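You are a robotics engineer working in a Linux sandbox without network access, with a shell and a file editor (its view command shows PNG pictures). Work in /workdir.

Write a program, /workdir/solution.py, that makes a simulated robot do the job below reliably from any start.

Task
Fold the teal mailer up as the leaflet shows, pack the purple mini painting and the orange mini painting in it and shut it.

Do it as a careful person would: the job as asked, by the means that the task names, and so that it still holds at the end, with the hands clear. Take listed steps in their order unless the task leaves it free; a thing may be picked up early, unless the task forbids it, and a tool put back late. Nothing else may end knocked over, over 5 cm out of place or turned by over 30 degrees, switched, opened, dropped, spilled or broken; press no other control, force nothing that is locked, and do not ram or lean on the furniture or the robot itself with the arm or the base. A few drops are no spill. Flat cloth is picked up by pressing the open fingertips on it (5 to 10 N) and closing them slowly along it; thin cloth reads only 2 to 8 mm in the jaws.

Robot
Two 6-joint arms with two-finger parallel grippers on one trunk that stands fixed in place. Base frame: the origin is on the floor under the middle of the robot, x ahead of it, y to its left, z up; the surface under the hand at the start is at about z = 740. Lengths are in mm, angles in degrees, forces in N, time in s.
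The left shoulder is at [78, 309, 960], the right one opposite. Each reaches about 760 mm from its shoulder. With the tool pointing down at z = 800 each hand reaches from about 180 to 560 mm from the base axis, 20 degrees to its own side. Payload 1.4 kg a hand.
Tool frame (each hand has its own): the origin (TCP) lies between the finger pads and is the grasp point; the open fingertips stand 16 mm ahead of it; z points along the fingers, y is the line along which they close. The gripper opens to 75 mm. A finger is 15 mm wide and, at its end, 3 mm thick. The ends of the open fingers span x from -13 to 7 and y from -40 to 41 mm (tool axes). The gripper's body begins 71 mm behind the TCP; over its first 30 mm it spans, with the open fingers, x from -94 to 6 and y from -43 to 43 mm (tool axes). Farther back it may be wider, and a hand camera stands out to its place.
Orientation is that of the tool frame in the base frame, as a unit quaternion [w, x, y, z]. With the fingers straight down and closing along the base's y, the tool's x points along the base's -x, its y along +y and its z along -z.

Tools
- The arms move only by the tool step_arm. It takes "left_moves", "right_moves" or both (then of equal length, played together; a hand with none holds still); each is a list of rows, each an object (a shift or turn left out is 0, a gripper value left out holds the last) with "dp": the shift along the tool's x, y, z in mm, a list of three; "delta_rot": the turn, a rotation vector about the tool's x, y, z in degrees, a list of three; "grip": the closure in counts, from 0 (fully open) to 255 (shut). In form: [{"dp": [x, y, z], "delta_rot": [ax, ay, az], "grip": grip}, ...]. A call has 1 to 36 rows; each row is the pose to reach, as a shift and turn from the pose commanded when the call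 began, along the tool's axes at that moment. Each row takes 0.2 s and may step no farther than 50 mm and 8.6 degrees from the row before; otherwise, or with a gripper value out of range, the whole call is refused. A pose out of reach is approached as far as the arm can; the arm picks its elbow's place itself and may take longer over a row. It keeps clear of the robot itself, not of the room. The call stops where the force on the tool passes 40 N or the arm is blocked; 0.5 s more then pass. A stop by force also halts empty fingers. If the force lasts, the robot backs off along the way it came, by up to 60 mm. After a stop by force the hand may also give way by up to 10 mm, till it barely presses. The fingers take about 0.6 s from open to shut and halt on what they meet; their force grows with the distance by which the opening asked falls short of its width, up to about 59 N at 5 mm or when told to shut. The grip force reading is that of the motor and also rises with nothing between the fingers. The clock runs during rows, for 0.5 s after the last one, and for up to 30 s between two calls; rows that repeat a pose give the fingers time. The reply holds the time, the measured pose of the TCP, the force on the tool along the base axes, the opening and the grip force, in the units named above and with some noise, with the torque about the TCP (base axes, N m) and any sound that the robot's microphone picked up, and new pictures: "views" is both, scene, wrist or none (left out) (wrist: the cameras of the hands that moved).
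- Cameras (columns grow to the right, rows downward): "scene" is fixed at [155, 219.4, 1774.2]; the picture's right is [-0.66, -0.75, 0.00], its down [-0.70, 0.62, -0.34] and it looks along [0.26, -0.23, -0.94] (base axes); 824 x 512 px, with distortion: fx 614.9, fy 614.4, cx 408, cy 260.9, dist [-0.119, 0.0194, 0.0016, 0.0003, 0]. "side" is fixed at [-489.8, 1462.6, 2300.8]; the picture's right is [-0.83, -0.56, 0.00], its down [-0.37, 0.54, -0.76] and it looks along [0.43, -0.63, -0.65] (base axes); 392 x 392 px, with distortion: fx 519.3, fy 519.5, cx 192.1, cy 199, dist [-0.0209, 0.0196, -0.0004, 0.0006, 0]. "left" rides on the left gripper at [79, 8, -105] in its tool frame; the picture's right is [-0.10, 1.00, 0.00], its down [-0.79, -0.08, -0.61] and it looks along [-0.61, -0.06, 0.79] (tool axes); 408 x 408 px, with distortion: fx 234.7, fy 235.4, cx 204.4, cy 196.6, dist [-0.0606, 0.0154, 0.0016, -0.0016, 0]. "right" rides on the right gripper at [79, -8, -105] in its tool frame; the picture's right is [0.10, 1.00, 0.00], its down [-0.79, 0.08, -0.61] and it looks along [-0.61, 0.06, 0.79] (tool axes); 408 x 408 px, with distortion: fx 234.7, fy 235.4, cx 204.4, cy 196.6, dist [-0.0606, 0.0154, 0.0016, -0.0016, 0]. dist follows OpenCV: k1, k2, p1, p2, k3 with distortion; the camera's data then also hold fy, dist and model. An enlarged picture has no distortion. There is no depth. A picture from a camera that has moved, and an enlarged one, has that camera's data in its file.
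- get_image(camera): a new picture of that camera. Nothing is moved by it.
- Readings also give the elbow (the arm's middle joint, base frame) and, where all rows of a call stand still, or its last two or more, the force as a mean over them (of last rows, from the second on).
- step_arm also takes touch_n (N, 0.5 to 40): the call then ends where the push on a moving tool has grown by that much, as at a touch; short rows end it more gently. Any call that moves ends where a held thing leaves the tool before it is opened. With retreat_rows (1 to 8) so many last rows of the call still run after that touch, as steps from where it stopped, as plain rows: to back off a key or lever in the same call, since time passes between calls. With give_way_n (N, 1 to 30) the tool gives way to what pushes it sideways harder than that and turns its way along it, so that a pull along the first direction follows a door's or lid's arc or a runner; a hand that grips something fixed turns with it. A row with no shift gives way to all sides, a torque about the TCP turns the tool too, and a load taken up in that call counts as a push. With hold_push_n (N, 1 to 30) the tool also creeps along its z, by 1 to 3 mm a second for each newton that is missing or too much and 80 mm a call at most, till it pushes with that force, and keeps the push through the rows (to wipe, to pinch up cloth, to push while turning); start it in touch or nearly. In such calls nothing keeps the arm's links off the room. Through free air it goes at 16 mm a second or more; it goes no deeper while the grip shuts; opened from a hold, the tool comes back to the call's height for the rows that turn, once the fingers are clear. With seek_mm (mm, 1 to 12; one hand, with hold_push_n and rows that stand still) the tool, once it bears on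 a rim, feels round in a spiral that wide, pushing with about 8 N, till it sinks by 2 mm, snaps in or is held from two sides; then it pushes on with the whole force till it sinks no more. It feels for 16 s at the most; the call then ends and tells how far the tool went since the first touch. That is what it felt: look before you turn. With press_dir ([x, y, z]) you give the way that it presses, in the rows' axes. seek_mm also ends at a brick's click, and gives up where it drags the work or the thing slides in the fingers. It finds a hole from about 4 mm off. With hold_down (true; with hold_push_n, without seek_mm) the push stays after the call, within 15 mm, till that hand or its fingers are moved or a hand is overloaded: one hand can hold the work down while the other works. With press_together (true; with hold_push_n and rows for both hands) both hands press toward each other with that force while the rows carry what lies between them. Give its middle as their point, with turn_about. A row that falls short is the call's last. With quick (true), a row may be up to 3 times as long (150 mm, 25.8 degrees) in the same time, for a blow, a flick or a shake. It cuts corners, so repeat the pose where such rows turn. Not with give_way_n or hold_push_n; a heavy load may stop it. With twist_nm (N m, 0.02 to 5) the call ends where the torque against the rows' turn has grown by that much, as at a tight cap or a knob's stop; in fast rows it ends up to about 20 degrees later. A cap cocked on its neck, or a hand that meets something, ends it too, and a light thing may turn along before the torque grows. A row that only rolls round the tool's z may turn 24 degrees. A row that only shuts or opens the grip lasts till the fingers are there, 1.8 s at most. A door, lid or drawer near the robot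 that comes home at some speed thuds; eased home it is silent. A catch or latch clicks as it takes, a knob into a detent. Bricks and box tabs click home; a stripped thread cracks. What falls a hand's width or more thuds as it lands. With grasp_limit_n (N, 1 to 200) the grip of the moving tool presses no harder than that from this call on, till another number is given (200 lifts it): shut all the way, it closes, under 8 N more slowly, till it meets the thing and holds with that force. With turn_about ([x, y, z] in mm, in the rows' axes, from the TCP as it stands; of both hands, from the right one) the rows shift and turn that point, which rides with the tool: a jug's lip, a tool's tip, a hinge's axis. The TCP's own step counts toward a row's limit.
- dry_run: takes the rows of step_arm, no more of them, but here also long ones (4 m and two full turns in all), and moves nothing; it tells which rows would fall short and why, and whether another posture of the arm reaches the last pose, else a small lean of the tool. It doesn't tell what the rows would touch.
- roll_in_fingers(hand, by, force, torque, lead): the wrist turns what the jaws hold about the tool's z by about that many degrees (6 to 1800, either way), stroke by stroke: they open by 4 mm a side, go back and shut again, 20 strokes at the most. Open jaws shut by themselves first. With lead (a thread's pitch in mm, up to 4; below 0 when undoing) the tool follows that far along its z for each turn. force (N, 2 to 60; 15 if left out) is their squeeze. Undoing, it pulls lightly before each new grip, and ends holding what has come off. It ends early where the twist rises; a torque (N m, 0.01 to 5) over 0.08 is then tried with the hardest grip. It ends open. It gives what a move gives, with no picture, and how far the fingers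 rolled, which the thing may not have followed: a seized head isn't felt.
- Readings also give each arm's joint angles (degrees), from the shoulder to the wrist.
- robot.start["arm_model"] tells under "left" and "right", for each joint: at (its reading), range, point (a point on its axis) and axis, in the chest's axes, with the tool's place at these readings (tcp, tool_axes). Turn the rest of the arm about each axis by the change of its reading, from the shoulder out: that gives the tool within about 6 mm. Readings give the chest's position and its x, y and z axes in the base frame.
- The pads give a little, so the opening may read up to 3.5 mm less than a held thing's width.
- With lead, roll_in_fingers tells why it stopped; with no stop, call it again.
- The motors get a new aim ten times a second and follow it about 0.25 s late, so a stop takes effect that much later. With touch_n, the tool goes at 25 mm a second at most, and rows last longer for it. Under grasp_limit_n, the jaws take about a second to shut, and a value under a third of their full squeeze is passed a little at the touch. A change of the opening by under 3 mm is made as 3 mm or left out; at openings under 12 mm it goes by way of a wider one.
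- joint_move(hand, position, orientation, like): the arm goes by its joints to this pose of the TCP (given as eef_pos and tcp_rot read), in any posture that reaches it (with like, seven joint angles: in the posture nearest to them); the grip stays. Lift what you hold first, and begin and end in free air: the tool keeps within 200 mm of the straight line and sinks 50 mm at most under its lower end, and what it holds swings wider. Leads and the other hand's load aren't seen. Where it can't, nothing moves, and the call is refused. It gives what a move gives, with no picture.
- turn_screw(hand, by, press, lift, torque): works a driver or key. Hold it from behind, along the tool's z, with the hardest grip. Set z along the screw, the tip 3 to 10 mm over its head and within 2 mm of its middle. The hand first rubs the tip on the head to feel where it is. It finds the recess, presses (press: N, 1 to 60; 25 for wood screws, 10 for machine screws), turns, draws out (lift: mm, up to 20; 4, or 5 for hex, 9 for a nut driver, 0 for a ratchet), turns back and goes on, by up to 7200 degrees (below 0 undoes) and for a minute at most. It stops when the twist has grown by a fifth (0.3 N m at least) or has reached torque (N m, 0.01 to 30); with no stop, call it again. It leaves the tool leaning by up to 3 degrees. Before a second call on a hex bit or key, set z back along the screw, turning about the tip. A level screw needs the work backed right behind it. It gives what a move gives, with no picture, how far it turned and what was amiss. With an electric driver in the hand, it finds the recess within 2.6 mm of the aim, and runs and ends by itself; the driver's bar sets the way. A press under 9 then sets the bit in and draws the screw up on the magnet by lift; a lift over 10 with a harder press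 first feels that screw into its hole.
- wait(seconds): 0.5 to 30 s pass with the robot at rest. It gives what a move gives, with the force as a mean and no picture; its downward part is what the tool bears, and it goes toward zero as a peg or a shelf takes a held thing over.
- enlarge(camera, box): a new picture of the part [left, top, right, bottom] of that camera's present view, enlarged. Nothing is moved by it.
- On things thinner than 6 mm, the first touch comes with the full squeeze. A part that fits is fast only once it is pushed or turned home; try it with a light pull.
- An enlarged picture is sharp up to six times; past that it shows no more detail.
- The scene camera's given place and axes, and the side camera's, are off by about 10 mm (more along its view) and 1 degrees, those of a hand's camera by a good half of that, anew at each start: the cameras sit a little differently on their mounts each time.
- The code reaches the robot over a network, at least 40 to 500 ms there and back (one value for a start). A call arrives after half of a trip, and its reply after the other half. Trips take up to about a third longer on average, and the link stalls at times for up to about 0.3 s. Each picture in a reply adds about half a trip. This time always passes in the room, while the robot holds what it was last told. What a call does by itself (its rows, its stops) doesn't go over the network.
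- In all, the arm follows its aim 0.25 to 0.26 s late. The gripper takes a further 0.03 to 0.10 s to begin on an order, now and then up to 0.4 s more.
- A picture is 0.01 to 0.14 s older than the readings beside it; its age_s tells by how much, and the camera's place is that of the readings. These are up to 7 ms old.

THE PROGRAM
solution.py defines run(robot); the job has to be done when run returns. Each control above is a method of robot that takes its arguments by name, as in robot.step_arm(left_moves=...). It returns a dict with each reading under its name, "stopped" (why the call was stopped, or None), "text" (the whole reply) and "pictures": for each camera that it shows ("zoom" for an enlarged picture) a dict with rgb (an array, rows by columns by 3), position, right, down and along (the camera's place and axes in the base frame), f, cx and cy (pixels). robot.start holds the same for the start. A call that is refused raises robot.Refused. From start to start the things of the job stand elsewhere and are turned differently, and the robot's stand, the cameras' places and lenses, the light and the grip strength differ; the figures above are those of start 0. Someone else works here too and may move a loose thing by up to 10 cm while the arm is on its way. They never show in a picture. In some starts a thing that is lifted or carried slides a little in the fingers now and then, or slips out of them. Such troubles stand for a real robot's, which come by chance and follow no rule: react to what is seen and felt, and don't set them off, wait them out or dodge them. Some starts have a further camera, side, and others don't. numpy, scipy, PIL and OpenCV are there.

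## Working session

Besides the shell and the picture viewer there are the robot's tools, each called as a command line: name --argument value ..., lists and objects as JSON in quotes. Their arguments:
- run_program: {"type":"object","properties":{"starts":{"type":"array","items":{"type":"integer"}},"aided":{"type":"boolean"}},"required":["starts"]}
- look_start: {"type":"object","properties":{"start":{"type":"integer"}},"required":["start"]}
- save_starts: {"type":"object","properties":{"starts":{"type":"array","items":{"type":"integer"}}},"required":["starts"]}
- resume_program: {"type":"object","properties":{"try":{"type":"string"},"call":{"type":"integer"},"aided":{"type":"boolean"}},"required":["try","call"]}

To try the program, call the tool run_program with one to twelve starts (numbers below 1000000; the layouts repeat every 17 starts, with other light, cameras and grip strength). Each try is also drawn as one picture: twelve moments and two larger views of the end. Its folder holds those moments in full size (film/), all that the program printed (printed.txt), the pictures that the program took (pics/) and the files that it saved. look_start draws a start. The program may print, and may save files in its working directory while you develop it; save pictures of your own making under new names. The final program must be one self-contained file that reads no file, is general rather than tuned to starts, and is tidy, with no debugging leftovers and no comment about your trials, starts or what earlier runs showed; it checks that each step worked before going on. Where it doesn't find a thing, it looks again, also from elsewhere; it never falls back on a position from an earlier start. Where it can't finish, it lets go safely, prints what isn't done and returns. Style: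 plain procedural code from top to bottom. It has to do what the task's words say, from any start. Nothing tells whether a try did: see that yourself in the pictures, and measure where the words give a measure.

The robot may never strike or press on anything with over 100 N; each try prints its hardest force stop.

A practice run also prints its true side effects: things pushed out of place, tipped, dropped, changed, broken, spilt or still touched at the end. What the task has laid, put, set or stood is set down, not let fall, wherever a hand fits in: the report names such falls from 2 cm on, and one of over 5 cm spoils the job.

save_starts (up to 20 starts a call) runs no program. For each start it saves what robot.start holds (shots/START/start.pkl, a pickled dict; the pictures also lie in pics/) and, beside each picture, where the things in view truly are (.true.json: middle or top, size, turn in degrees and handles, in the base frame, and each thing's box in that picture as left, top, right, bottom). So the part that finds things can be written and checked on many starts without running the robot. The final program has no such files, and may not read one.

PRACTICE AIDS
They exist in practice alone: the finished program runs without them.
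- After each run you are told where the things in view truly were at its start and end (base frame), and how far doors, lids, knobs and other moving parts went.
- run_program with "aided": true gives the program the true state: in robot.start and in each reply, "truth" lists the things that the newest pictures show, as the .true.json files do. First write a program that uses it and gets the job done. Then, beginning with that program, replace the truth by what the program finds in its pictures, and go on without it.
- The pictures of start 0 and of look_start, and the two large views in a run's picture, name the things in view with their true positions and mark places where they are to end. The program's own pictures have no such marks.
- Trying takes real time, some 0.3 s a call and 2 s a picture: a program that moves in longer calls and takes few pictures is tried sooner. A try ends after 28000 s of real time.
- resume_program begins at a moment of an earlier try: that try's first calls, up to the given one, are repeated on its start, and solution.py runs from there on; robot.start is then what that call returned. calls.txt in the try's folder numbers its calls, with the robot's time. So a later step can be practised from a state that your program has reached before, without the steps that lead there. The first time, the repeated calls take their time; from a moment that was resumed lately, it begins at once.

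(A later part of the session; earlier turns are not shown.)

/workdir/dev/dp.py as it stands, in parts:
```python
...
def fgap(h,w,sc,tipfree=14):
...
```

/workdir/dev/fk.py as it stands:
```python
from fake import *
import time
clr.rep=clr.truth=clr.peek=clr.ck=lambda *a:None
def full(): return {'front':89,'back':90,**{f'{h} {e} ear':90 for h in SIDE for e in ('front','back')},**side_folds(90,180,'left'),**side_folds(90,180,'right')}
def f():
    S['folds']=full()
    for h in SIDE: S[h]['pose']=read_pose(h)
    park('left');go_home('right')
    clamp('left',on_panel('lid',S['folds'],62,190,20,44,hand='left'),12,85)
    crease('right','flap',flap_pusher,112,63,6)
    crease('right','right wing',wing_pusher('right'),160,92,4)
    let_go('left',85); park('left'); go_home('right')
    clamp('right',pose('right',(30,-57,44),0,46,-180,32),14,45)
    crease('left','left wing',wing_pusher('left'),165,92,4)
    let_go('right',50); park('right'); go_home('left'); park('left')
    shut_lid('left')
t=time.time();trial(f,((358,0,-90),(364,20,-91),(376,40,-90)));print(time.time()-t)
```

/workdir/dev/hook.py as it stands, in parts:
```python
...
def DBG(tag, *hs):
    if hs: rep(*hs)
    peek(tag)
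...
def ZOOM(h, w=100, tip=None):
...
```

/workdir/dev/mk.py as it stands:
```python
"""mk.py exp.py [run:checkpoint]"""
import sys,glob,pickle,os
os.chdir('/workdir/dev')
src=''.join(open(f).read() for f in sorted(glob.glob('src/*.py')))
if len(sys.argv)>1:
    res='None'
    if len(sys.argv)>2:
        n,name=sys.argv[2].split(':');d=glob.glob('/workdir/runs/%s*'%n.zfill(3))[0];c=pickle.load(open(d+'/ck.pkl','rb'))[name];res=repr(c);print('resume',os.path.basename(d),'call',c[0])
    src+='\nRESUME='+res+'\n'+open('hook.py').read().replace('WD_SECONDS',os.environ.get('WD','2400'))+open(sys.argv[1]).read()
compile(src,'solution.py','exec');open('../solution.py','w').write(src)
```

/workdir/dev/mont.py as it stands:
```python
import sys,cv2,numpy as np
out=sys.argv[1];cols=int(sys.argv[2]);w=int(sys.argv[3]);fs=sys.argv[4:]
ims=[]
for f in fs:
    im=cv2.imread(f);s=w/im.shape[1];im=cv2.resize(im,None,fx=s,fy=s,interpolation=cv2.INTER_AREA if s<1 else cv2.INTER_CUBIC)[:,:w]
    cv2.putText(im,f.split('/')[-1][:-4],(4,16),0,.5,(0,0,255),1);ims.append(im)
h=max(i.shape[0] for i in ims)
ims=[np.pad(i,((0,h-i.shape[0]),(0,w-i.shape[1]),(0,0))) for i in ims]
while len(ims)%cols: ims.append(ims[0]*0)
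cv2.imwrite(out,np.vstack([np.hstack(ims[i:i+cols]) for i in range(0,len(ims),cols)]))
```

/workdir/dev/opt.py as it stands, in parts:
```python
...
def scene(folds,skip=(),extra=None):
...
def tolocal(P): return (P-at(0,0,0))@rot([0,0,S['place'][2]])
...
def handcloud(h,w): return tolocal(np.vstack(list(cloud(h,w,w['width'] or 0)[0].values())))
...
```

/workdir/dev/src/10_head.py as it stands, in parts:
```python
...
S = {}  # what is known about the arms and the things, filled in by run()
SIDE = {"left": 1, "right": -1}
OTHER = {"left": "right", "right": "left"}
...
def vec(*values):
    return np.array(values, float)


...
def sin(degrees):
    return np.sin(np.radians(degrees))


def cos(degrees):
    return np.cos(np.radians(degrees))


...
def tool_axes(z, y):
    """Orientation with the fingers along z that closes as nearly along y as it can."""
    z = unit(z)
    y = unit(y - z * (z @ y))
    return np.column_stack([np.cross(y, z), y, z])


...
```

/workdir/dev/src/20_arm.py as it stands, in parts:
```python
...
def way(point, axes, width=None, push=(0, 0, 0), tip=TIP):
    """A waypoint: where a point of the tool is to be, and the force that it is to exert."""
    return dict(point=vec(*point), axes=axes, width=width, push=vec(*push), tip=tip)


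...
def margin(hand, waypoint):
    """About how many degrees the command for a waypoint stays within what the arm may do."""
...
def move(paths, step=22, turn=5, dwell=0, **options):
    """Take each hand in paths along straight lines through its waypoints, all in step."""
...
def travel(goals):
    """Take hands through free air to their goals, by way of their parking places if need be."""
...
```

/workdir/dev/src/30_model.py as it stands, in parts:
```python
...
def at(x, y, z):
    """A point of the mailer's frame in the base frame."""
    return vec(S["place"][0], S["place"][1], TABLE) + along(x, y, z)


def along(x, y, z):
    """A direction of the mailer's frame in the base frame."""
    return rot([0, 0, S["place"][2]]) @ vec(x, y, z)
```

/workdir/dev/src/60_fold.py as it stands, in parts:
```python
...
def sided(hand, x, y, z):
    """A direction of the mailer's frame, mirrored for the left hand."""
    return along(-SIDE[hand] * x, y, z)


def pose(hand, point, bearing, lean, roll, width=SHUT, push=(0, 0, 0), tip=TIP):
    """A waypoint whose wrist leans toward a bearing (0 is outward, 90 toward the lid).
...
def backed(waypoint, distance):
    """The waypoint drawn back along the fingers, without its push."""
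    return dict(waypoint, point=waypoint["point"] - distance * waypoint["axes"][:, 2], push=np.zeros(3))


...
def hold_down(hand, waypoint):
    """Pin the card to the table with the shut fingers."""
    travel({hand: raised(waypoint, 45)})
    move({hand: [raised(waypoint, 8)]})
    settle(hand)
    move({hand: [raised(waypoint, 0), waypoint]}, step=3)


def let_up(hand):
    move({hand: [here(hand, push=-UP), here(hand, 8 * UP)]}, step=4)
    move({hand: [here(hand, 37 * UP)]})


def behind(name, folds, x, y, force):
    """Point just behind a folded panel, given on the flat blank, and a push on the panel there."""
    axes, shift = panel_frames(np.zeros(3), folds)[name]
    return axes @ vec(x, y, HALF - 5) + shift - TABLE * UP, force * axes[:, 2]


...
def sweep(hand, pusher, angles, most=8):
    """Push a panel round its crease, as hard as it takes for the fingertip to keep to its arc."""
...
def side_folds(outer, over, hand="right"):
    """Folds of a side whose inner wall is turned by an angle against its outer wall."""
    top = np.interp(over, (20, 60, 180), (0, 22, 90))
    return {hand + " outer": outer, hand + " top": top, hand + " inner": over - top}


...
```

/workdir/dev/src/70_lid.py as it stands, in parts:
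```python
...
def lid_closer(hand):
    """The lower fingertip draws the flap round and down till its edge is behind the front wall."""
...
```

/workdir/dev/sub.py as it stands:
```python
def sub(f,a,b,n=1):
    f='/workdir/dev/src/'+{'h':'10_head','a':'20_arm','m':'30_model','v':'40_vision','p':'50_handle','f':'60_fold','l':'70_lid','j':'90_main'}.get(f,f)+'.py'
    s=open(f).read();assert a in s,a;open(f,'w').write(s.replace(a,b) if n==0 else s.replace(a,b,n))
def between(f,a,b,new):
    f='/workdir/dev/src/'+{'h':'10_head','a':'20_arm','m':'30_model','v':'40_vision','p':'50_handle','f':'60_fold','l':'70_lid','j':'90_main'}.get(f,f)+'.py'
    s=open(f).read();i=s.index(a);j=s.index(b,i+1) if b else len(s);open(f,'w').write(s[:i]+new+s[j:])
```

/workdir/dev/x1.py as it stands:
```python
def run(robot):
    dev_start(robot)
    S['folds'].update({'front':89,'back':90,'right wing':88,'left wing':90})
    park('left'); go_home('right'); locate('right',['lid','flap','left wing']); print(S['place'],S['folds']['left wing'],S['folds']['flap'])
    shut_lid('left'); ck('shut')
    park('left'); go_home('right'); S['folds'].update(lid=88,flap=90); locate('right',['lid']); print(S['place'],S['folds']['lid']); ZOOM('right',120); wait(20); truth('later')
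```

```bash
cd /workdir/dev; cat > o3.py <<'E'
from dp import *
F={'front':89,'back':90,**{f'{h} {e} ear':90 for h in SIDE for e in ('front','back')},**side_folds(90,180,'left'),**side_folds(90,180,'right'),'right wing':90,'left wing':90}
def astride(hand,lid,flap,lean,tilt,r=35,cam=1):
    lower=behind('flap',{'back':90,'lid':lid,'flap':flap},8,228.6+r,1)[0]
    on,push=behind('lid',{'back':90,'lid':lid},8,220,1)
    jaw=vec(0,cos(lean),sin(lean)); width=(on-lower)@push/(jaw@push)
    axes=tool_axes(-sided(hand,sin(tilt),-sin(lean)*cos(tilt),cos(lean)*cos(tilt)),cam*SIDE[hand]*along(*jaw))
    return way(at(0,0,0)+sided(hand,*(lower+width*jaw)),axes,width-3,sided(hand,*push)*3,vec(2,cam*SIDE[hand]*width/2,16))
S['place']=vec(366,20,-90)
hc=handcloud('left',pose('left',(85,0,66),0,30,-90))
for cam in (1,-1):
 for lid,leans in ((0,(0,10)),(30,(20,30)),(55,(35,45)),(67,(40,50))):
  sc=[scene({**F,'lid':lid,'flap':114},extra=hc)]
  for lean in leans:
    o=[]
    for tilt in (0,15,30,45):
        m=[]
        for x in (358,376):
            S['place']=vec(x,20,-90); m.append(min(margin(h,astride(h,lid,114,lean,tilt,cam=cam)) for h in SIDE))
        w=astride('right',lid,114,lean,tilt,cam=cam); o.append('%d:m%d/%d %s'%(tilt,*m,fgap('right',w,sc,30)))
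    print(cam,lid,lean,'w%.0f'%w['width'],tolocal(w['point']),*o)
E
python3 o3.py
```

```text
1 0 0 w36 [  8.  62. 164.] 0:m-6/-11 (43.4, 'fin/flap') 15:m16/13 (38.9, 'fin/flap') 30:m34/32 (30.7, 'fin/flap') 45:m47/46 (19.7, 'fin/flap')
1 0 10 w37 [  8.  62. 171.] 0:m10/7 (54.9, 'fin/flap') 15:m30/28 (50.3, 'fin/flap') 30:m47/45 (41.8, 'fin/flap') 45:m52/51 (30.0, 'fin/flap')
1 30 20 w37 [  8.  15. 147.] 0:m33/32 (25.6, 'arm/other') 15:m37/42 (30.8, 'fin/flap') 30:m36/41 (23.9, 'fin/flap') 45:m35/40 (16.7, 'fin/flap')
1 30 30 w36 [  8.  11. 153.] 0:m34/39 (43.4, 'fin/flap') 15:m33/38 (38.9, 'fin/flap') 30:m32/38 (30.7, 'fin/flap') 45:m32/35 (19.7, 'fin/flap')
1 55 35 w39 [  8. -11. 117.] 0:m21/26 (33.3, 'fin/flap') 15:m19/24 (30.5, 'fin/flap') 30:m19/23 (26.9, 'fin/lid') 45:m18/23 (21.5, 'fin/flap')
1 55 45 w37 [  8. -17. 122.] 0:m16/22 (34.8, 'fin/flap') 15:m13/19 (30.8, 'fin/flap') 30:m12/17 (23.9, 'fin/flap') 45:m11/16 (16.7, 'fin/flap')
1 67 40 w41 [  8. -15. 100.] 0:m16/22 (27.8, 'arm/other') 15:m13/18 (36.3, 'fin/lid') 30:m11/16 (32.4, 'fin/lid') 45:m11/16 (25.8, 'body/flap')
1 67 50 w38 [  8. -22. 103.] 0:m13/18 (32.7, 'fin/flap') 15:m8/14 (29.5, 'fin/flap') 30:m5/11 (24.7, 'fin/flap') 45:m4/10 (19.7, 'fin/flap')
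-1 0 0 w36 [  8.  62. 164.] 0:m-10/-8 (43.4, 'fin/lid') 15:m-5/-4 (22.4, 'fin/flap') 30:m-3/-2 (4.0, 'fin/flap') 45:m-4/-2 (-1.2, 'fin/flap')
-1 0 10 w37 [  8.  62. 171.] 0:m-12/-10 (54.9, 'fin/lid') 15:m-6/-5 (33.0, 'fin/flap') 30:m-3/-2 (11.1, 'fin/flap') 45:m-2/-1 (-1.9, 'fin/flap')
-1 30 20 w37 [  8.  15. 147.] 0:m-19/-17 (34.8, 'fin/lid') 15:m-11/-9 (18.1, 'fin/flap') 30:m-6/-5 (8.0, 'fin/lid') 45:m-4/-3 (-1.4, 'fin/flap')
-1 30 30 w36 [  8.  11. 153.] 0:m-20/-18 (43.4, 'fin/lid') 15:m-11/-9 (22.4, 'fin/flap') 30:m-5/-3 (4.0, 'fin/flap') 45:m-2/0 (-1.2, 'fin/flap')
-1 55 35 w39 [  8. -11. 117.] 0:m-24/-21 (33.3, 'fin/lid') 15:m-13/-11 (21.6, 'fin/flap') 30:m-6/-4 (11.4, 'fin/lid') 45:m-2/0 (-0.3, 'fin/flap')
-1 55 45 w37 [  8. -17. 122.] 0:m-25/-22 (34.8, 'fin/lid') 15:m-11/-9 (18.1, 'fin/flap') 30:m-2/-1 (8.0, 'fin/lid') 45:m2/3 (-1.4, 'fin/flap')
-1 67 40 w41 [  8. -15. 100.] 0:m-25/-22 (38.4, 'fin/lid') 15:m-13/-10 (27.4, 'fin/lid') 30:m-4/-3 (13.7, 'fin/lid') 45:m0/1 (-2.1, 'fin/front')
-1 67 50 w38 [  8. -22. 103.] 0:m-26/-22 (32.7, 'fin/lid') 15:m-10/-8 (19.8, 'fin/flap') 30:m-1/1 (10.6, 'fin/lid') 45:m4/5 (-2.6, 'fin/front')
```

```bash
cd /workdir/dev; python3 - <<'E'
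from sub import *
between('l','def lid_closer(hand)',None,'''def astride(hand, lid, flap=116, spare=0, force=0.0, ahead=0):
    """One fingertip is on the lid and the other holds the flap in; ahead slides the first to the lid's edge."""
    lean = np.interp(lid, (0, 30, 55, 67, 90), (6, 22, 35, 40, 32))
    folds, jaw = {"back": 90, "lid": lid, "flap": flap}, vec(0, cos(lean), sin(lean))
    on_flap, (edge, normal) = behind("flap", folds, 8, 263.5, 1)[0], behind("lid", folds, 8, 219, 1)
    width = (edge - on_flap) @ normal / (jaw @ normal) + spare
    point = ahead * edge + (1 - ahead) * (on_flap + width * jaw)
    axes = tool_axes(-sided(hand, sin(20), -sin(lean) * cos(20), cos(lean) * cos(20)), SIDE[hand] * along(*jaw))
    return way(at(0, 0, 0) + sided(hand, *point), axes, width - 3, force * sided(hand, *normal), vec(2, SIDE[hand] * width / 2, 16))


def shut_lid(hand):
    """Swing the lid down with its flap held in till the flap is behind the front wall, and press it home."""
    holder = OTHER[hand]
    hold_down(holder, pose(holder, (86, 0, 68), 0, 30, -90, push=(0, 0, -15)))
    DBG('pinned', holder)
    first = S["folds"]["flap"] - 16
    travel({hand: backed(astride(hand, 0, first, 24), 20)})
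    move({hand: [astride(hand, 0, flap, 20) for flap in np.linspace(first, 116, 6)] + [astride(hand, 0)]}, step=8)
    DBG('astride', hand)
    sweep(hand, lambda lid, force: astride(hand, lid, force=force), (8, 18, 28, 38, 47, 54), most=6)
    DBG('54', hand); ZOOM(hand, 150)
    sweep(hand, lambda lid, force: astride(hand, lid, force=force), (60, 66), most=6)
    DBG('66', hand); ZOOM(hand, 150)
    sweep(hand, lambda lid, force: astride(hand, lid, force=force, ahead=1), (69, 76, 83), most=8)
    DBG('83', hand)
    move({hand: [astride(hand, 90, force=14, ahead=1)]}, step=4, dwell=5)
    DBG('90', hand, holder)
    let_up(hand)
    let_up(holder)
    DBG('rest')
''')
E
python3 fk.py; python3 mk.py x1.py 66:wing2
```

```text
(358, 0, -90) {}
(364, 20, -91) {}
(376, 40, -90) {('left', 'travel:397', 'crease:1484'): (2, array([  2.,  58., -30.,  87., -62.,  57.]))}
5.352096796035767
resume 066_start11 call 723
```

resume_program --try "066_start11" --call 723 --aided true

```text
start 11: the program crashed; ended at 1299 s after 32 calls; force stops 0; side effects: gift box right roll is still touched; picture: runs/068_start11/film.png
truly, at the start (base frame, mm): teal mailer middle [405.0, 61.0, 741.0], turned -70.0 degrees; purple mini painting middle [314.0, -186.0, 749.0], turned -115.0 degrees; teal mailer inside top [409.0, 62.0, 743.0], turned -70.0 degrees; orange mini painting middle [477.0, -279.0, 749.0], turned 2.0 degrees; teal mailer left front ear middle [285.0, 134.0, 741.0], turned to -0.0 degrees (shut 90.0, open 0.0); teal mailer front wall middle [323.0, 30.0, 741.0], turned to 0.0 degrees (shut 90.0, open 0.0); teal mailer left outer wall middle [363.0, 173.0, 741.0], turned to -0.0 degrees (shut 90.0, open 0.0); teal mailer left wall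 top middle [351.0, 206.0, 741.0], turned to 0.0 degrees (shut 90.0, open 0.0); teal mailer right front ear middle [362.0, -72.0, 741.0], turned to -0.0 degrees (shut 90.0, open 0.0); teal mailer left inner wall middle [339.0, 238.0, 741.0], turned to 0.0 degrees (shut 90.0, open 0.0); teal mailer right inner wall middle [471.0, -117.0, 741.0], turned to 0.0 degrees (shut 90.0, open 0.0); teal mailer left back ear middle [448.0, 194.0, 741.0], turned to 0.0 degrees (shut 90.0, open 0.0); teal mailer right wall top middle [459.0, -84.0, 741.0], turned to 0.0 degrees (shut 90.0, open 0.0); teal mailer back wall middle [488.0, 91.0, 741.0], turned to -0.0 degrees (shut 90.0, open 0.0); teal mailer right outer wall middle [447.0, -52.0, 741.0], turned to -0.0 degrees (shut 90.0, open 0.0); teal mailer right back ear middle [524.0, -12.0, 741.0], turned to 0.0 degrees (shut 90.0, open 0.0)
truly, at the end (base frame, mm): teal mailer middle [355.0, 1.0, 741.0], turned -89.0 degrees; purple mini painting middle [346.0, -13.0, 752.0], turned -87.0 degrees; teal mailer inside top [359.0, 1.0, 743.0], turned -89.0 degrees; orange mini painting middle [347.0, -14.0, 770.0], turned 92.0 degrees; teal mailer right wall top middle [356.0, -84.0, 805.0], turned to 83.2 degrees (shut 90.0, open 0.0); teal mailer tuck flap middle [301.0, 0.0, 783.0], turned to 93.8 degrees (shut 90.0, open 0.0); teal mailer right lid wing middle [355.0, -76.0, 784.0], turned to 88.9 degrees (shut 90.0, open 0.0); teal mailer front wall middle [298.0, 0.0, 773.0], turned to 89.4 degrees (shut 90.0, open 0.0); teal mailer right inner wall middle [356.0, -80.0, 774.0], turned to 96.1 degrees (shut 90.0, open 0.0); teal mailer right outer wall middle [356.0, -87.0, 773.0], turned to 89.6 degrees (shut 90.0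, open 0.0); teal mailer right front ear middle [324.0, -85.0, 772.0], turned to 89.5 degrees (shut 90.0, open 0.0); teal mailer lid middle [355.0, 1.0, 808.0], turned to 85.6 degrees (shut 90.0, open 0.0); teal mailer left lid wing middle [352.0, 77.0, 784.0], turned to 92.0 degrees (shut 90.0, open 0.0); teal mailer left wall top middle [353.0, 86.0, 805.0], turned to 81.9 degrees (shut 90.0, open 0.0); teal mailer left inner wall middle [353.0, 82.0, 774.0], turned to 97.3 degrees (shut 90.0, open 0.0); teal mailer left outer wall middle [353.0, 90.0, 773.0], turned to 89.6 degrees (shut 90.0, open 0.0)
truly, parts that move: teal mailer left front ear turns from 90 (shut) to 0 (open) degrees: -0 at the start, -0 to 89.5 on the way, 89.5 at the end; teal mailer front wall turns from 90 (shut) to 0 (open) degrees: 0 at the start, 0 to 89.5 on the way, 89.4 at the end; teal mailer left outer wall turns from 90 (shut) to 0 (open) degrees: -0 at the start, -0 to 89.6 on the way, 89.6 at the end; teal mailer left wall top turns from 90 (shut) to 0 (open) degrees: 0 at the start, 0 to 81.9 on the way, 81.9 at the end; teal mailer right front ear turns from 90 (shut) to 0 (open) degrees: -0 at the start, -0 to 90 on the way, 89.5 at the end; teal mailer left inner wall turns from 90 (shut) to 0 (open) degrees: 0 at the start, 0 to 97.4 on the way, 97.3 at the end; teal mailer right inner wall turns from 90 (shut) to 0 (open) degrees: 0 at the start, 0 to 96.1 on the way, 96.1 at the end; teal mailer left back ear turns from 90 (shut) to 0 (open) degrees: 0 at the start, 0 to 89.5 on the way, 89.5 at the end
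1501751836656
   t1272 r [86.2 -0.8 69.1] e[ 0.2 -0.8  1.1] o0.0/32.3
  T1272 pinned box [355.0, 1.0, 741.0] -89.0 0 BW=89 FW=90 LIW=97 LLW=92 LOW=90 LWTp=82 RFE=90 RIW=96 RLW=85 ROW=90 RWTp=83 TF=66
   t1278 l [ -8.9  65.  172.1] e[-0.9  3.5  5.3] o36.2/0.7
  T1278 astride box [355.0, 1.0, 741.0] -89.0 0 BW=89 FW=90 LBE=90 LIW=97 LLW=92 LOW=90 LWTp=82 RFE=90 RIW=96 RLW=85 ROW=90 RWTp=83 TF=108
[8:F0.9 e-1,1,5][18:F1.1 e1,3,6][28:F1.5 e1,4,7][28:F1.7 e1,3,6][28:F2.0 e1,3,6][38:F2.3 e1,2,4][47:F2.4 e2,-0,2][54:F1.8 e1,-3,-5]   t1289 l [ -7.2 -12.6 113.4] e[ 0.8 -3.5 -4.9] o36.5/2.0
  T1289 54 box [355.0, 1.0, 741.0] -89.0 0 BW=91 FW=90 LBE=90 LIW=97 LLW=92 LOW=90 LWTp=82 L=58 RFE=90 RIW=96 RLW=89 ROW=90 RWTp=83 TF=107
   t1289 l [ -7.2 -12.6 113.4] e[ 0.8 -3.5 -4.9] o36.5/2.0
[60:F0.7 e1,-3,-3][66:F0.5 e1,-2,-2]   t1292 l [ -7.1 -15.8  99.5] e[ 0.9 -1.9 -1.7] o40.5/1.8
  T1292 66 box [355.0, 1.0, 741.0] -89.0 0 BW=91 FW=90 LBE=90 LFE=90 LIW=97 LLW=92 LOW=90 LWTp=82 L=67 RFE=90 RIW=96 RLW=89 ROW=90 RWTp=83 TF=107
   t1292 l [ -7.1 -15.8  99.5] e[ 0.9 -1.9 -1.7] o40.5/1.8
[69:F0.9 e0,4,1][76:F0.9 e-1,3,1][83:F0.5 e-0,1,-1]   t1297 l [ -8.4 -40.5  80.3] e[-0.4  1.2 -1.2] o55.4/0.2
  T1297 83 box [355.0, 1.0, 741.0] -89.0 0 BW=91 FW=90 LBE=90 LFE=90 LIW=97 LLW=92 LOW=90 LWTp=82 L=82 RFE=90 RIW=96 RLW=89 ROW=90 RWTp=83 TF=96
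  >> stopped in row 3 (left hand): the arm was blocked (hand on something outside); the commanded pose is now the measured one
Traceback (most recent call last):
  File "solution.py", line 1637, in run
    shut_lid('left'); ck('shut')
    ~~~~~~~~^^^^^^^^
  File "solution.py", line 1529, in shut_lid
    move({hand: [astride(hand, 90, force=14, ahead=1)]}, step=4, dwell=5)
    ~~~~^^^^^^^^^^^^^^^^^^^^^^^^^^^^^^^^^^^^^^^^^^^^^^^^^^^^^^^^^^^^^^^^^
  File "solution.py", line 276, in move
    send({hand: own + own[-1:] * dwell for hand, own in rows.items()}, **options)
    ~~~~^^^^^^^^^^^^^^^^^^^^^^^^^^^^^^^^^^^^^^^^^^^^^^^^^^^^^^^^^^^^^^^^^^^^^^^^^
  File "solution.py", line 248, in send
    raise Trouble("a move was cut short: %s" % (reply["stopped"] or "out of reach"))
<run_path>.Trouble: a move was cut short: stopped in row 3 (left hand): the arm was blocked (hand on something outside); the commanded pose is now the measured one
```

```bash
cd /workdir/runs/068_start11; tail -12 calls.txt; python3 /workdir/dev/mont.py /tmp/m.png 3 520 z0*.png $(ls pics/*zoom.png | tail -1) film/11*.png
```

```text
744 1288.7 s step_arm
745 1288.9 s enlarge
746 1289.3 s enlarge
747 1291.1 s step_arm
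748 1292.2 s step_arm
749 1292.5 s enlarge
750 1292.9 s enlarge
751 1294.5 s step_arm
752 1295.9 s step_arm
753 1297.2 s step_arm
754 1297.5 s enlarge
755 1298.9 s step_arm
```

View /tmp/m.png

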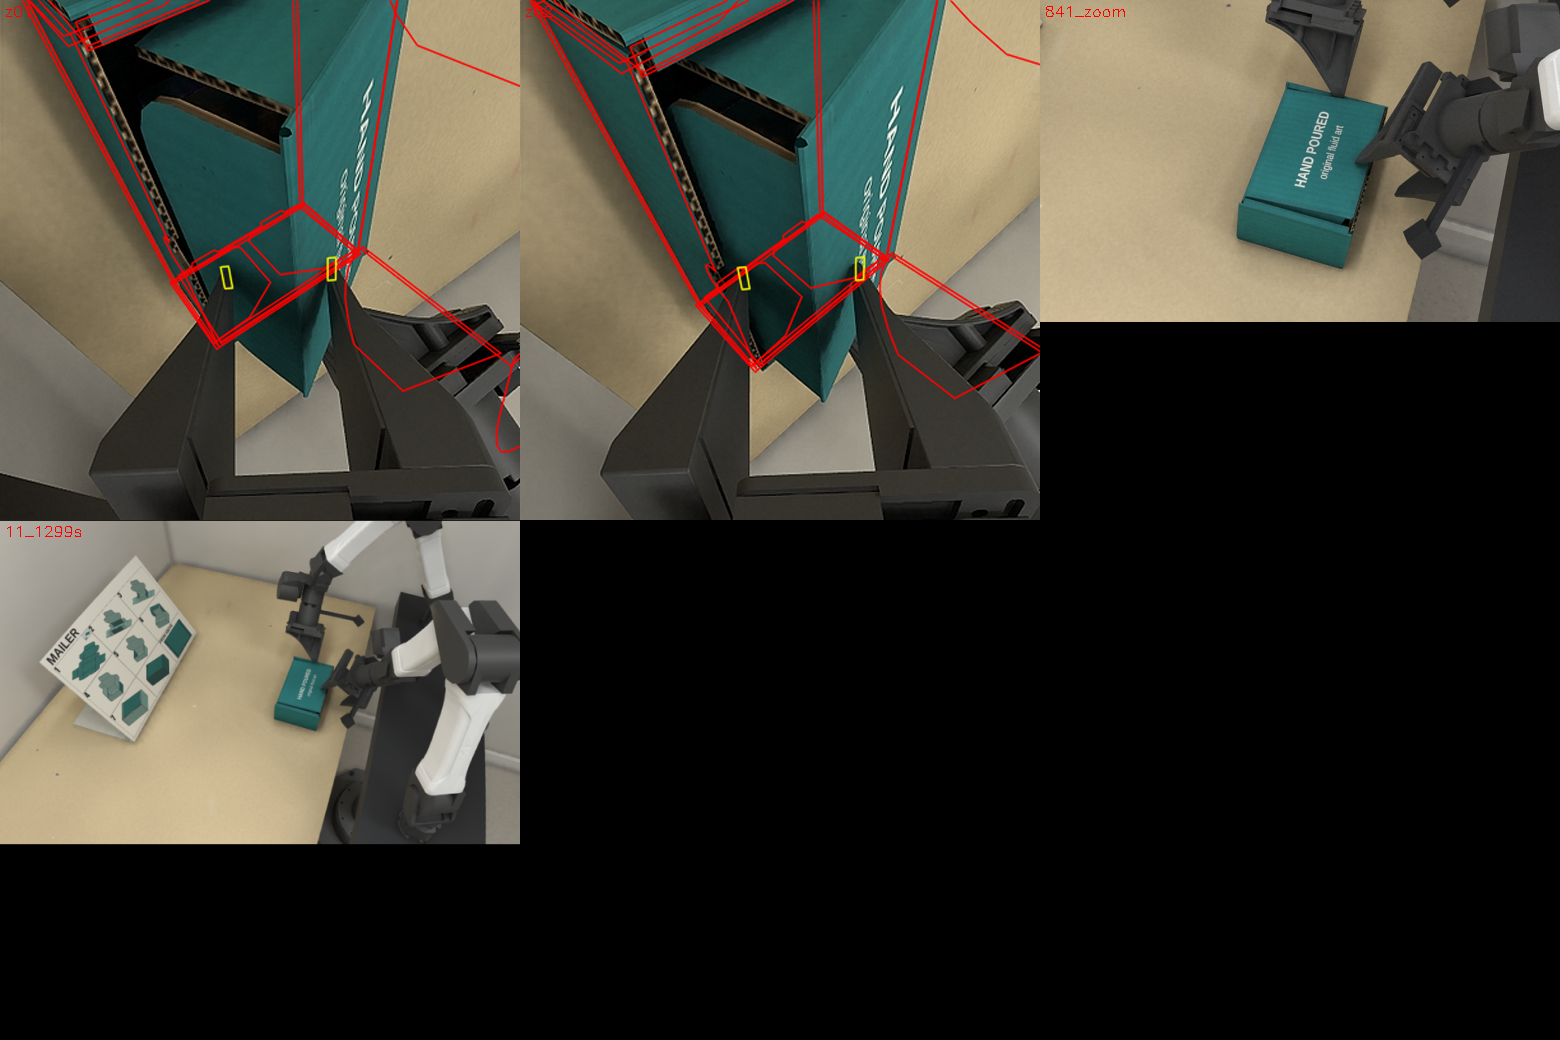

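```bash
cd /workdir/runs; grep -l "blocked" */printed.txt; grep -h -B1 "blocked" */printed.txt | cut -c1-220 | grep -v Trouble | head -30; grep -n "box\b.*lid\|latch" /workdir/runs/068_start11/printed.txt | head -3; ls 068_start11
```

```text
058_start11/printed.txt
068_start11/printed.txt
  T517 F16 box [393.0, 41.0, 741.0] -90.0 0 BW=46 FW=146 LFE=-28 RBE=18 RFE=-28 RLW=-5 RWTp=1
  >> stopped in row 4 (right hand): the arm was blocked (hand on something outside); the commanded pose is now the measured one
--
--
  T1297 83 box [355.0, 1.0, 741.0] -89.0 0 BW=91 FW=90 LBE=90 LFE=90 LIW=97 LLW=92 LOW=90 LWTp=82 L=82 RFE=90 RIW=96 RLW=89 ROW=90 RWTp=83 TF=96
  >> stopped in row 3 (left hand): the arm was blocked (hand on something outside); the commanded pose is now the measured one
--
calls.txt
film
film.png
pics
printed.txt
solution.py
z01.png
z02.png
```

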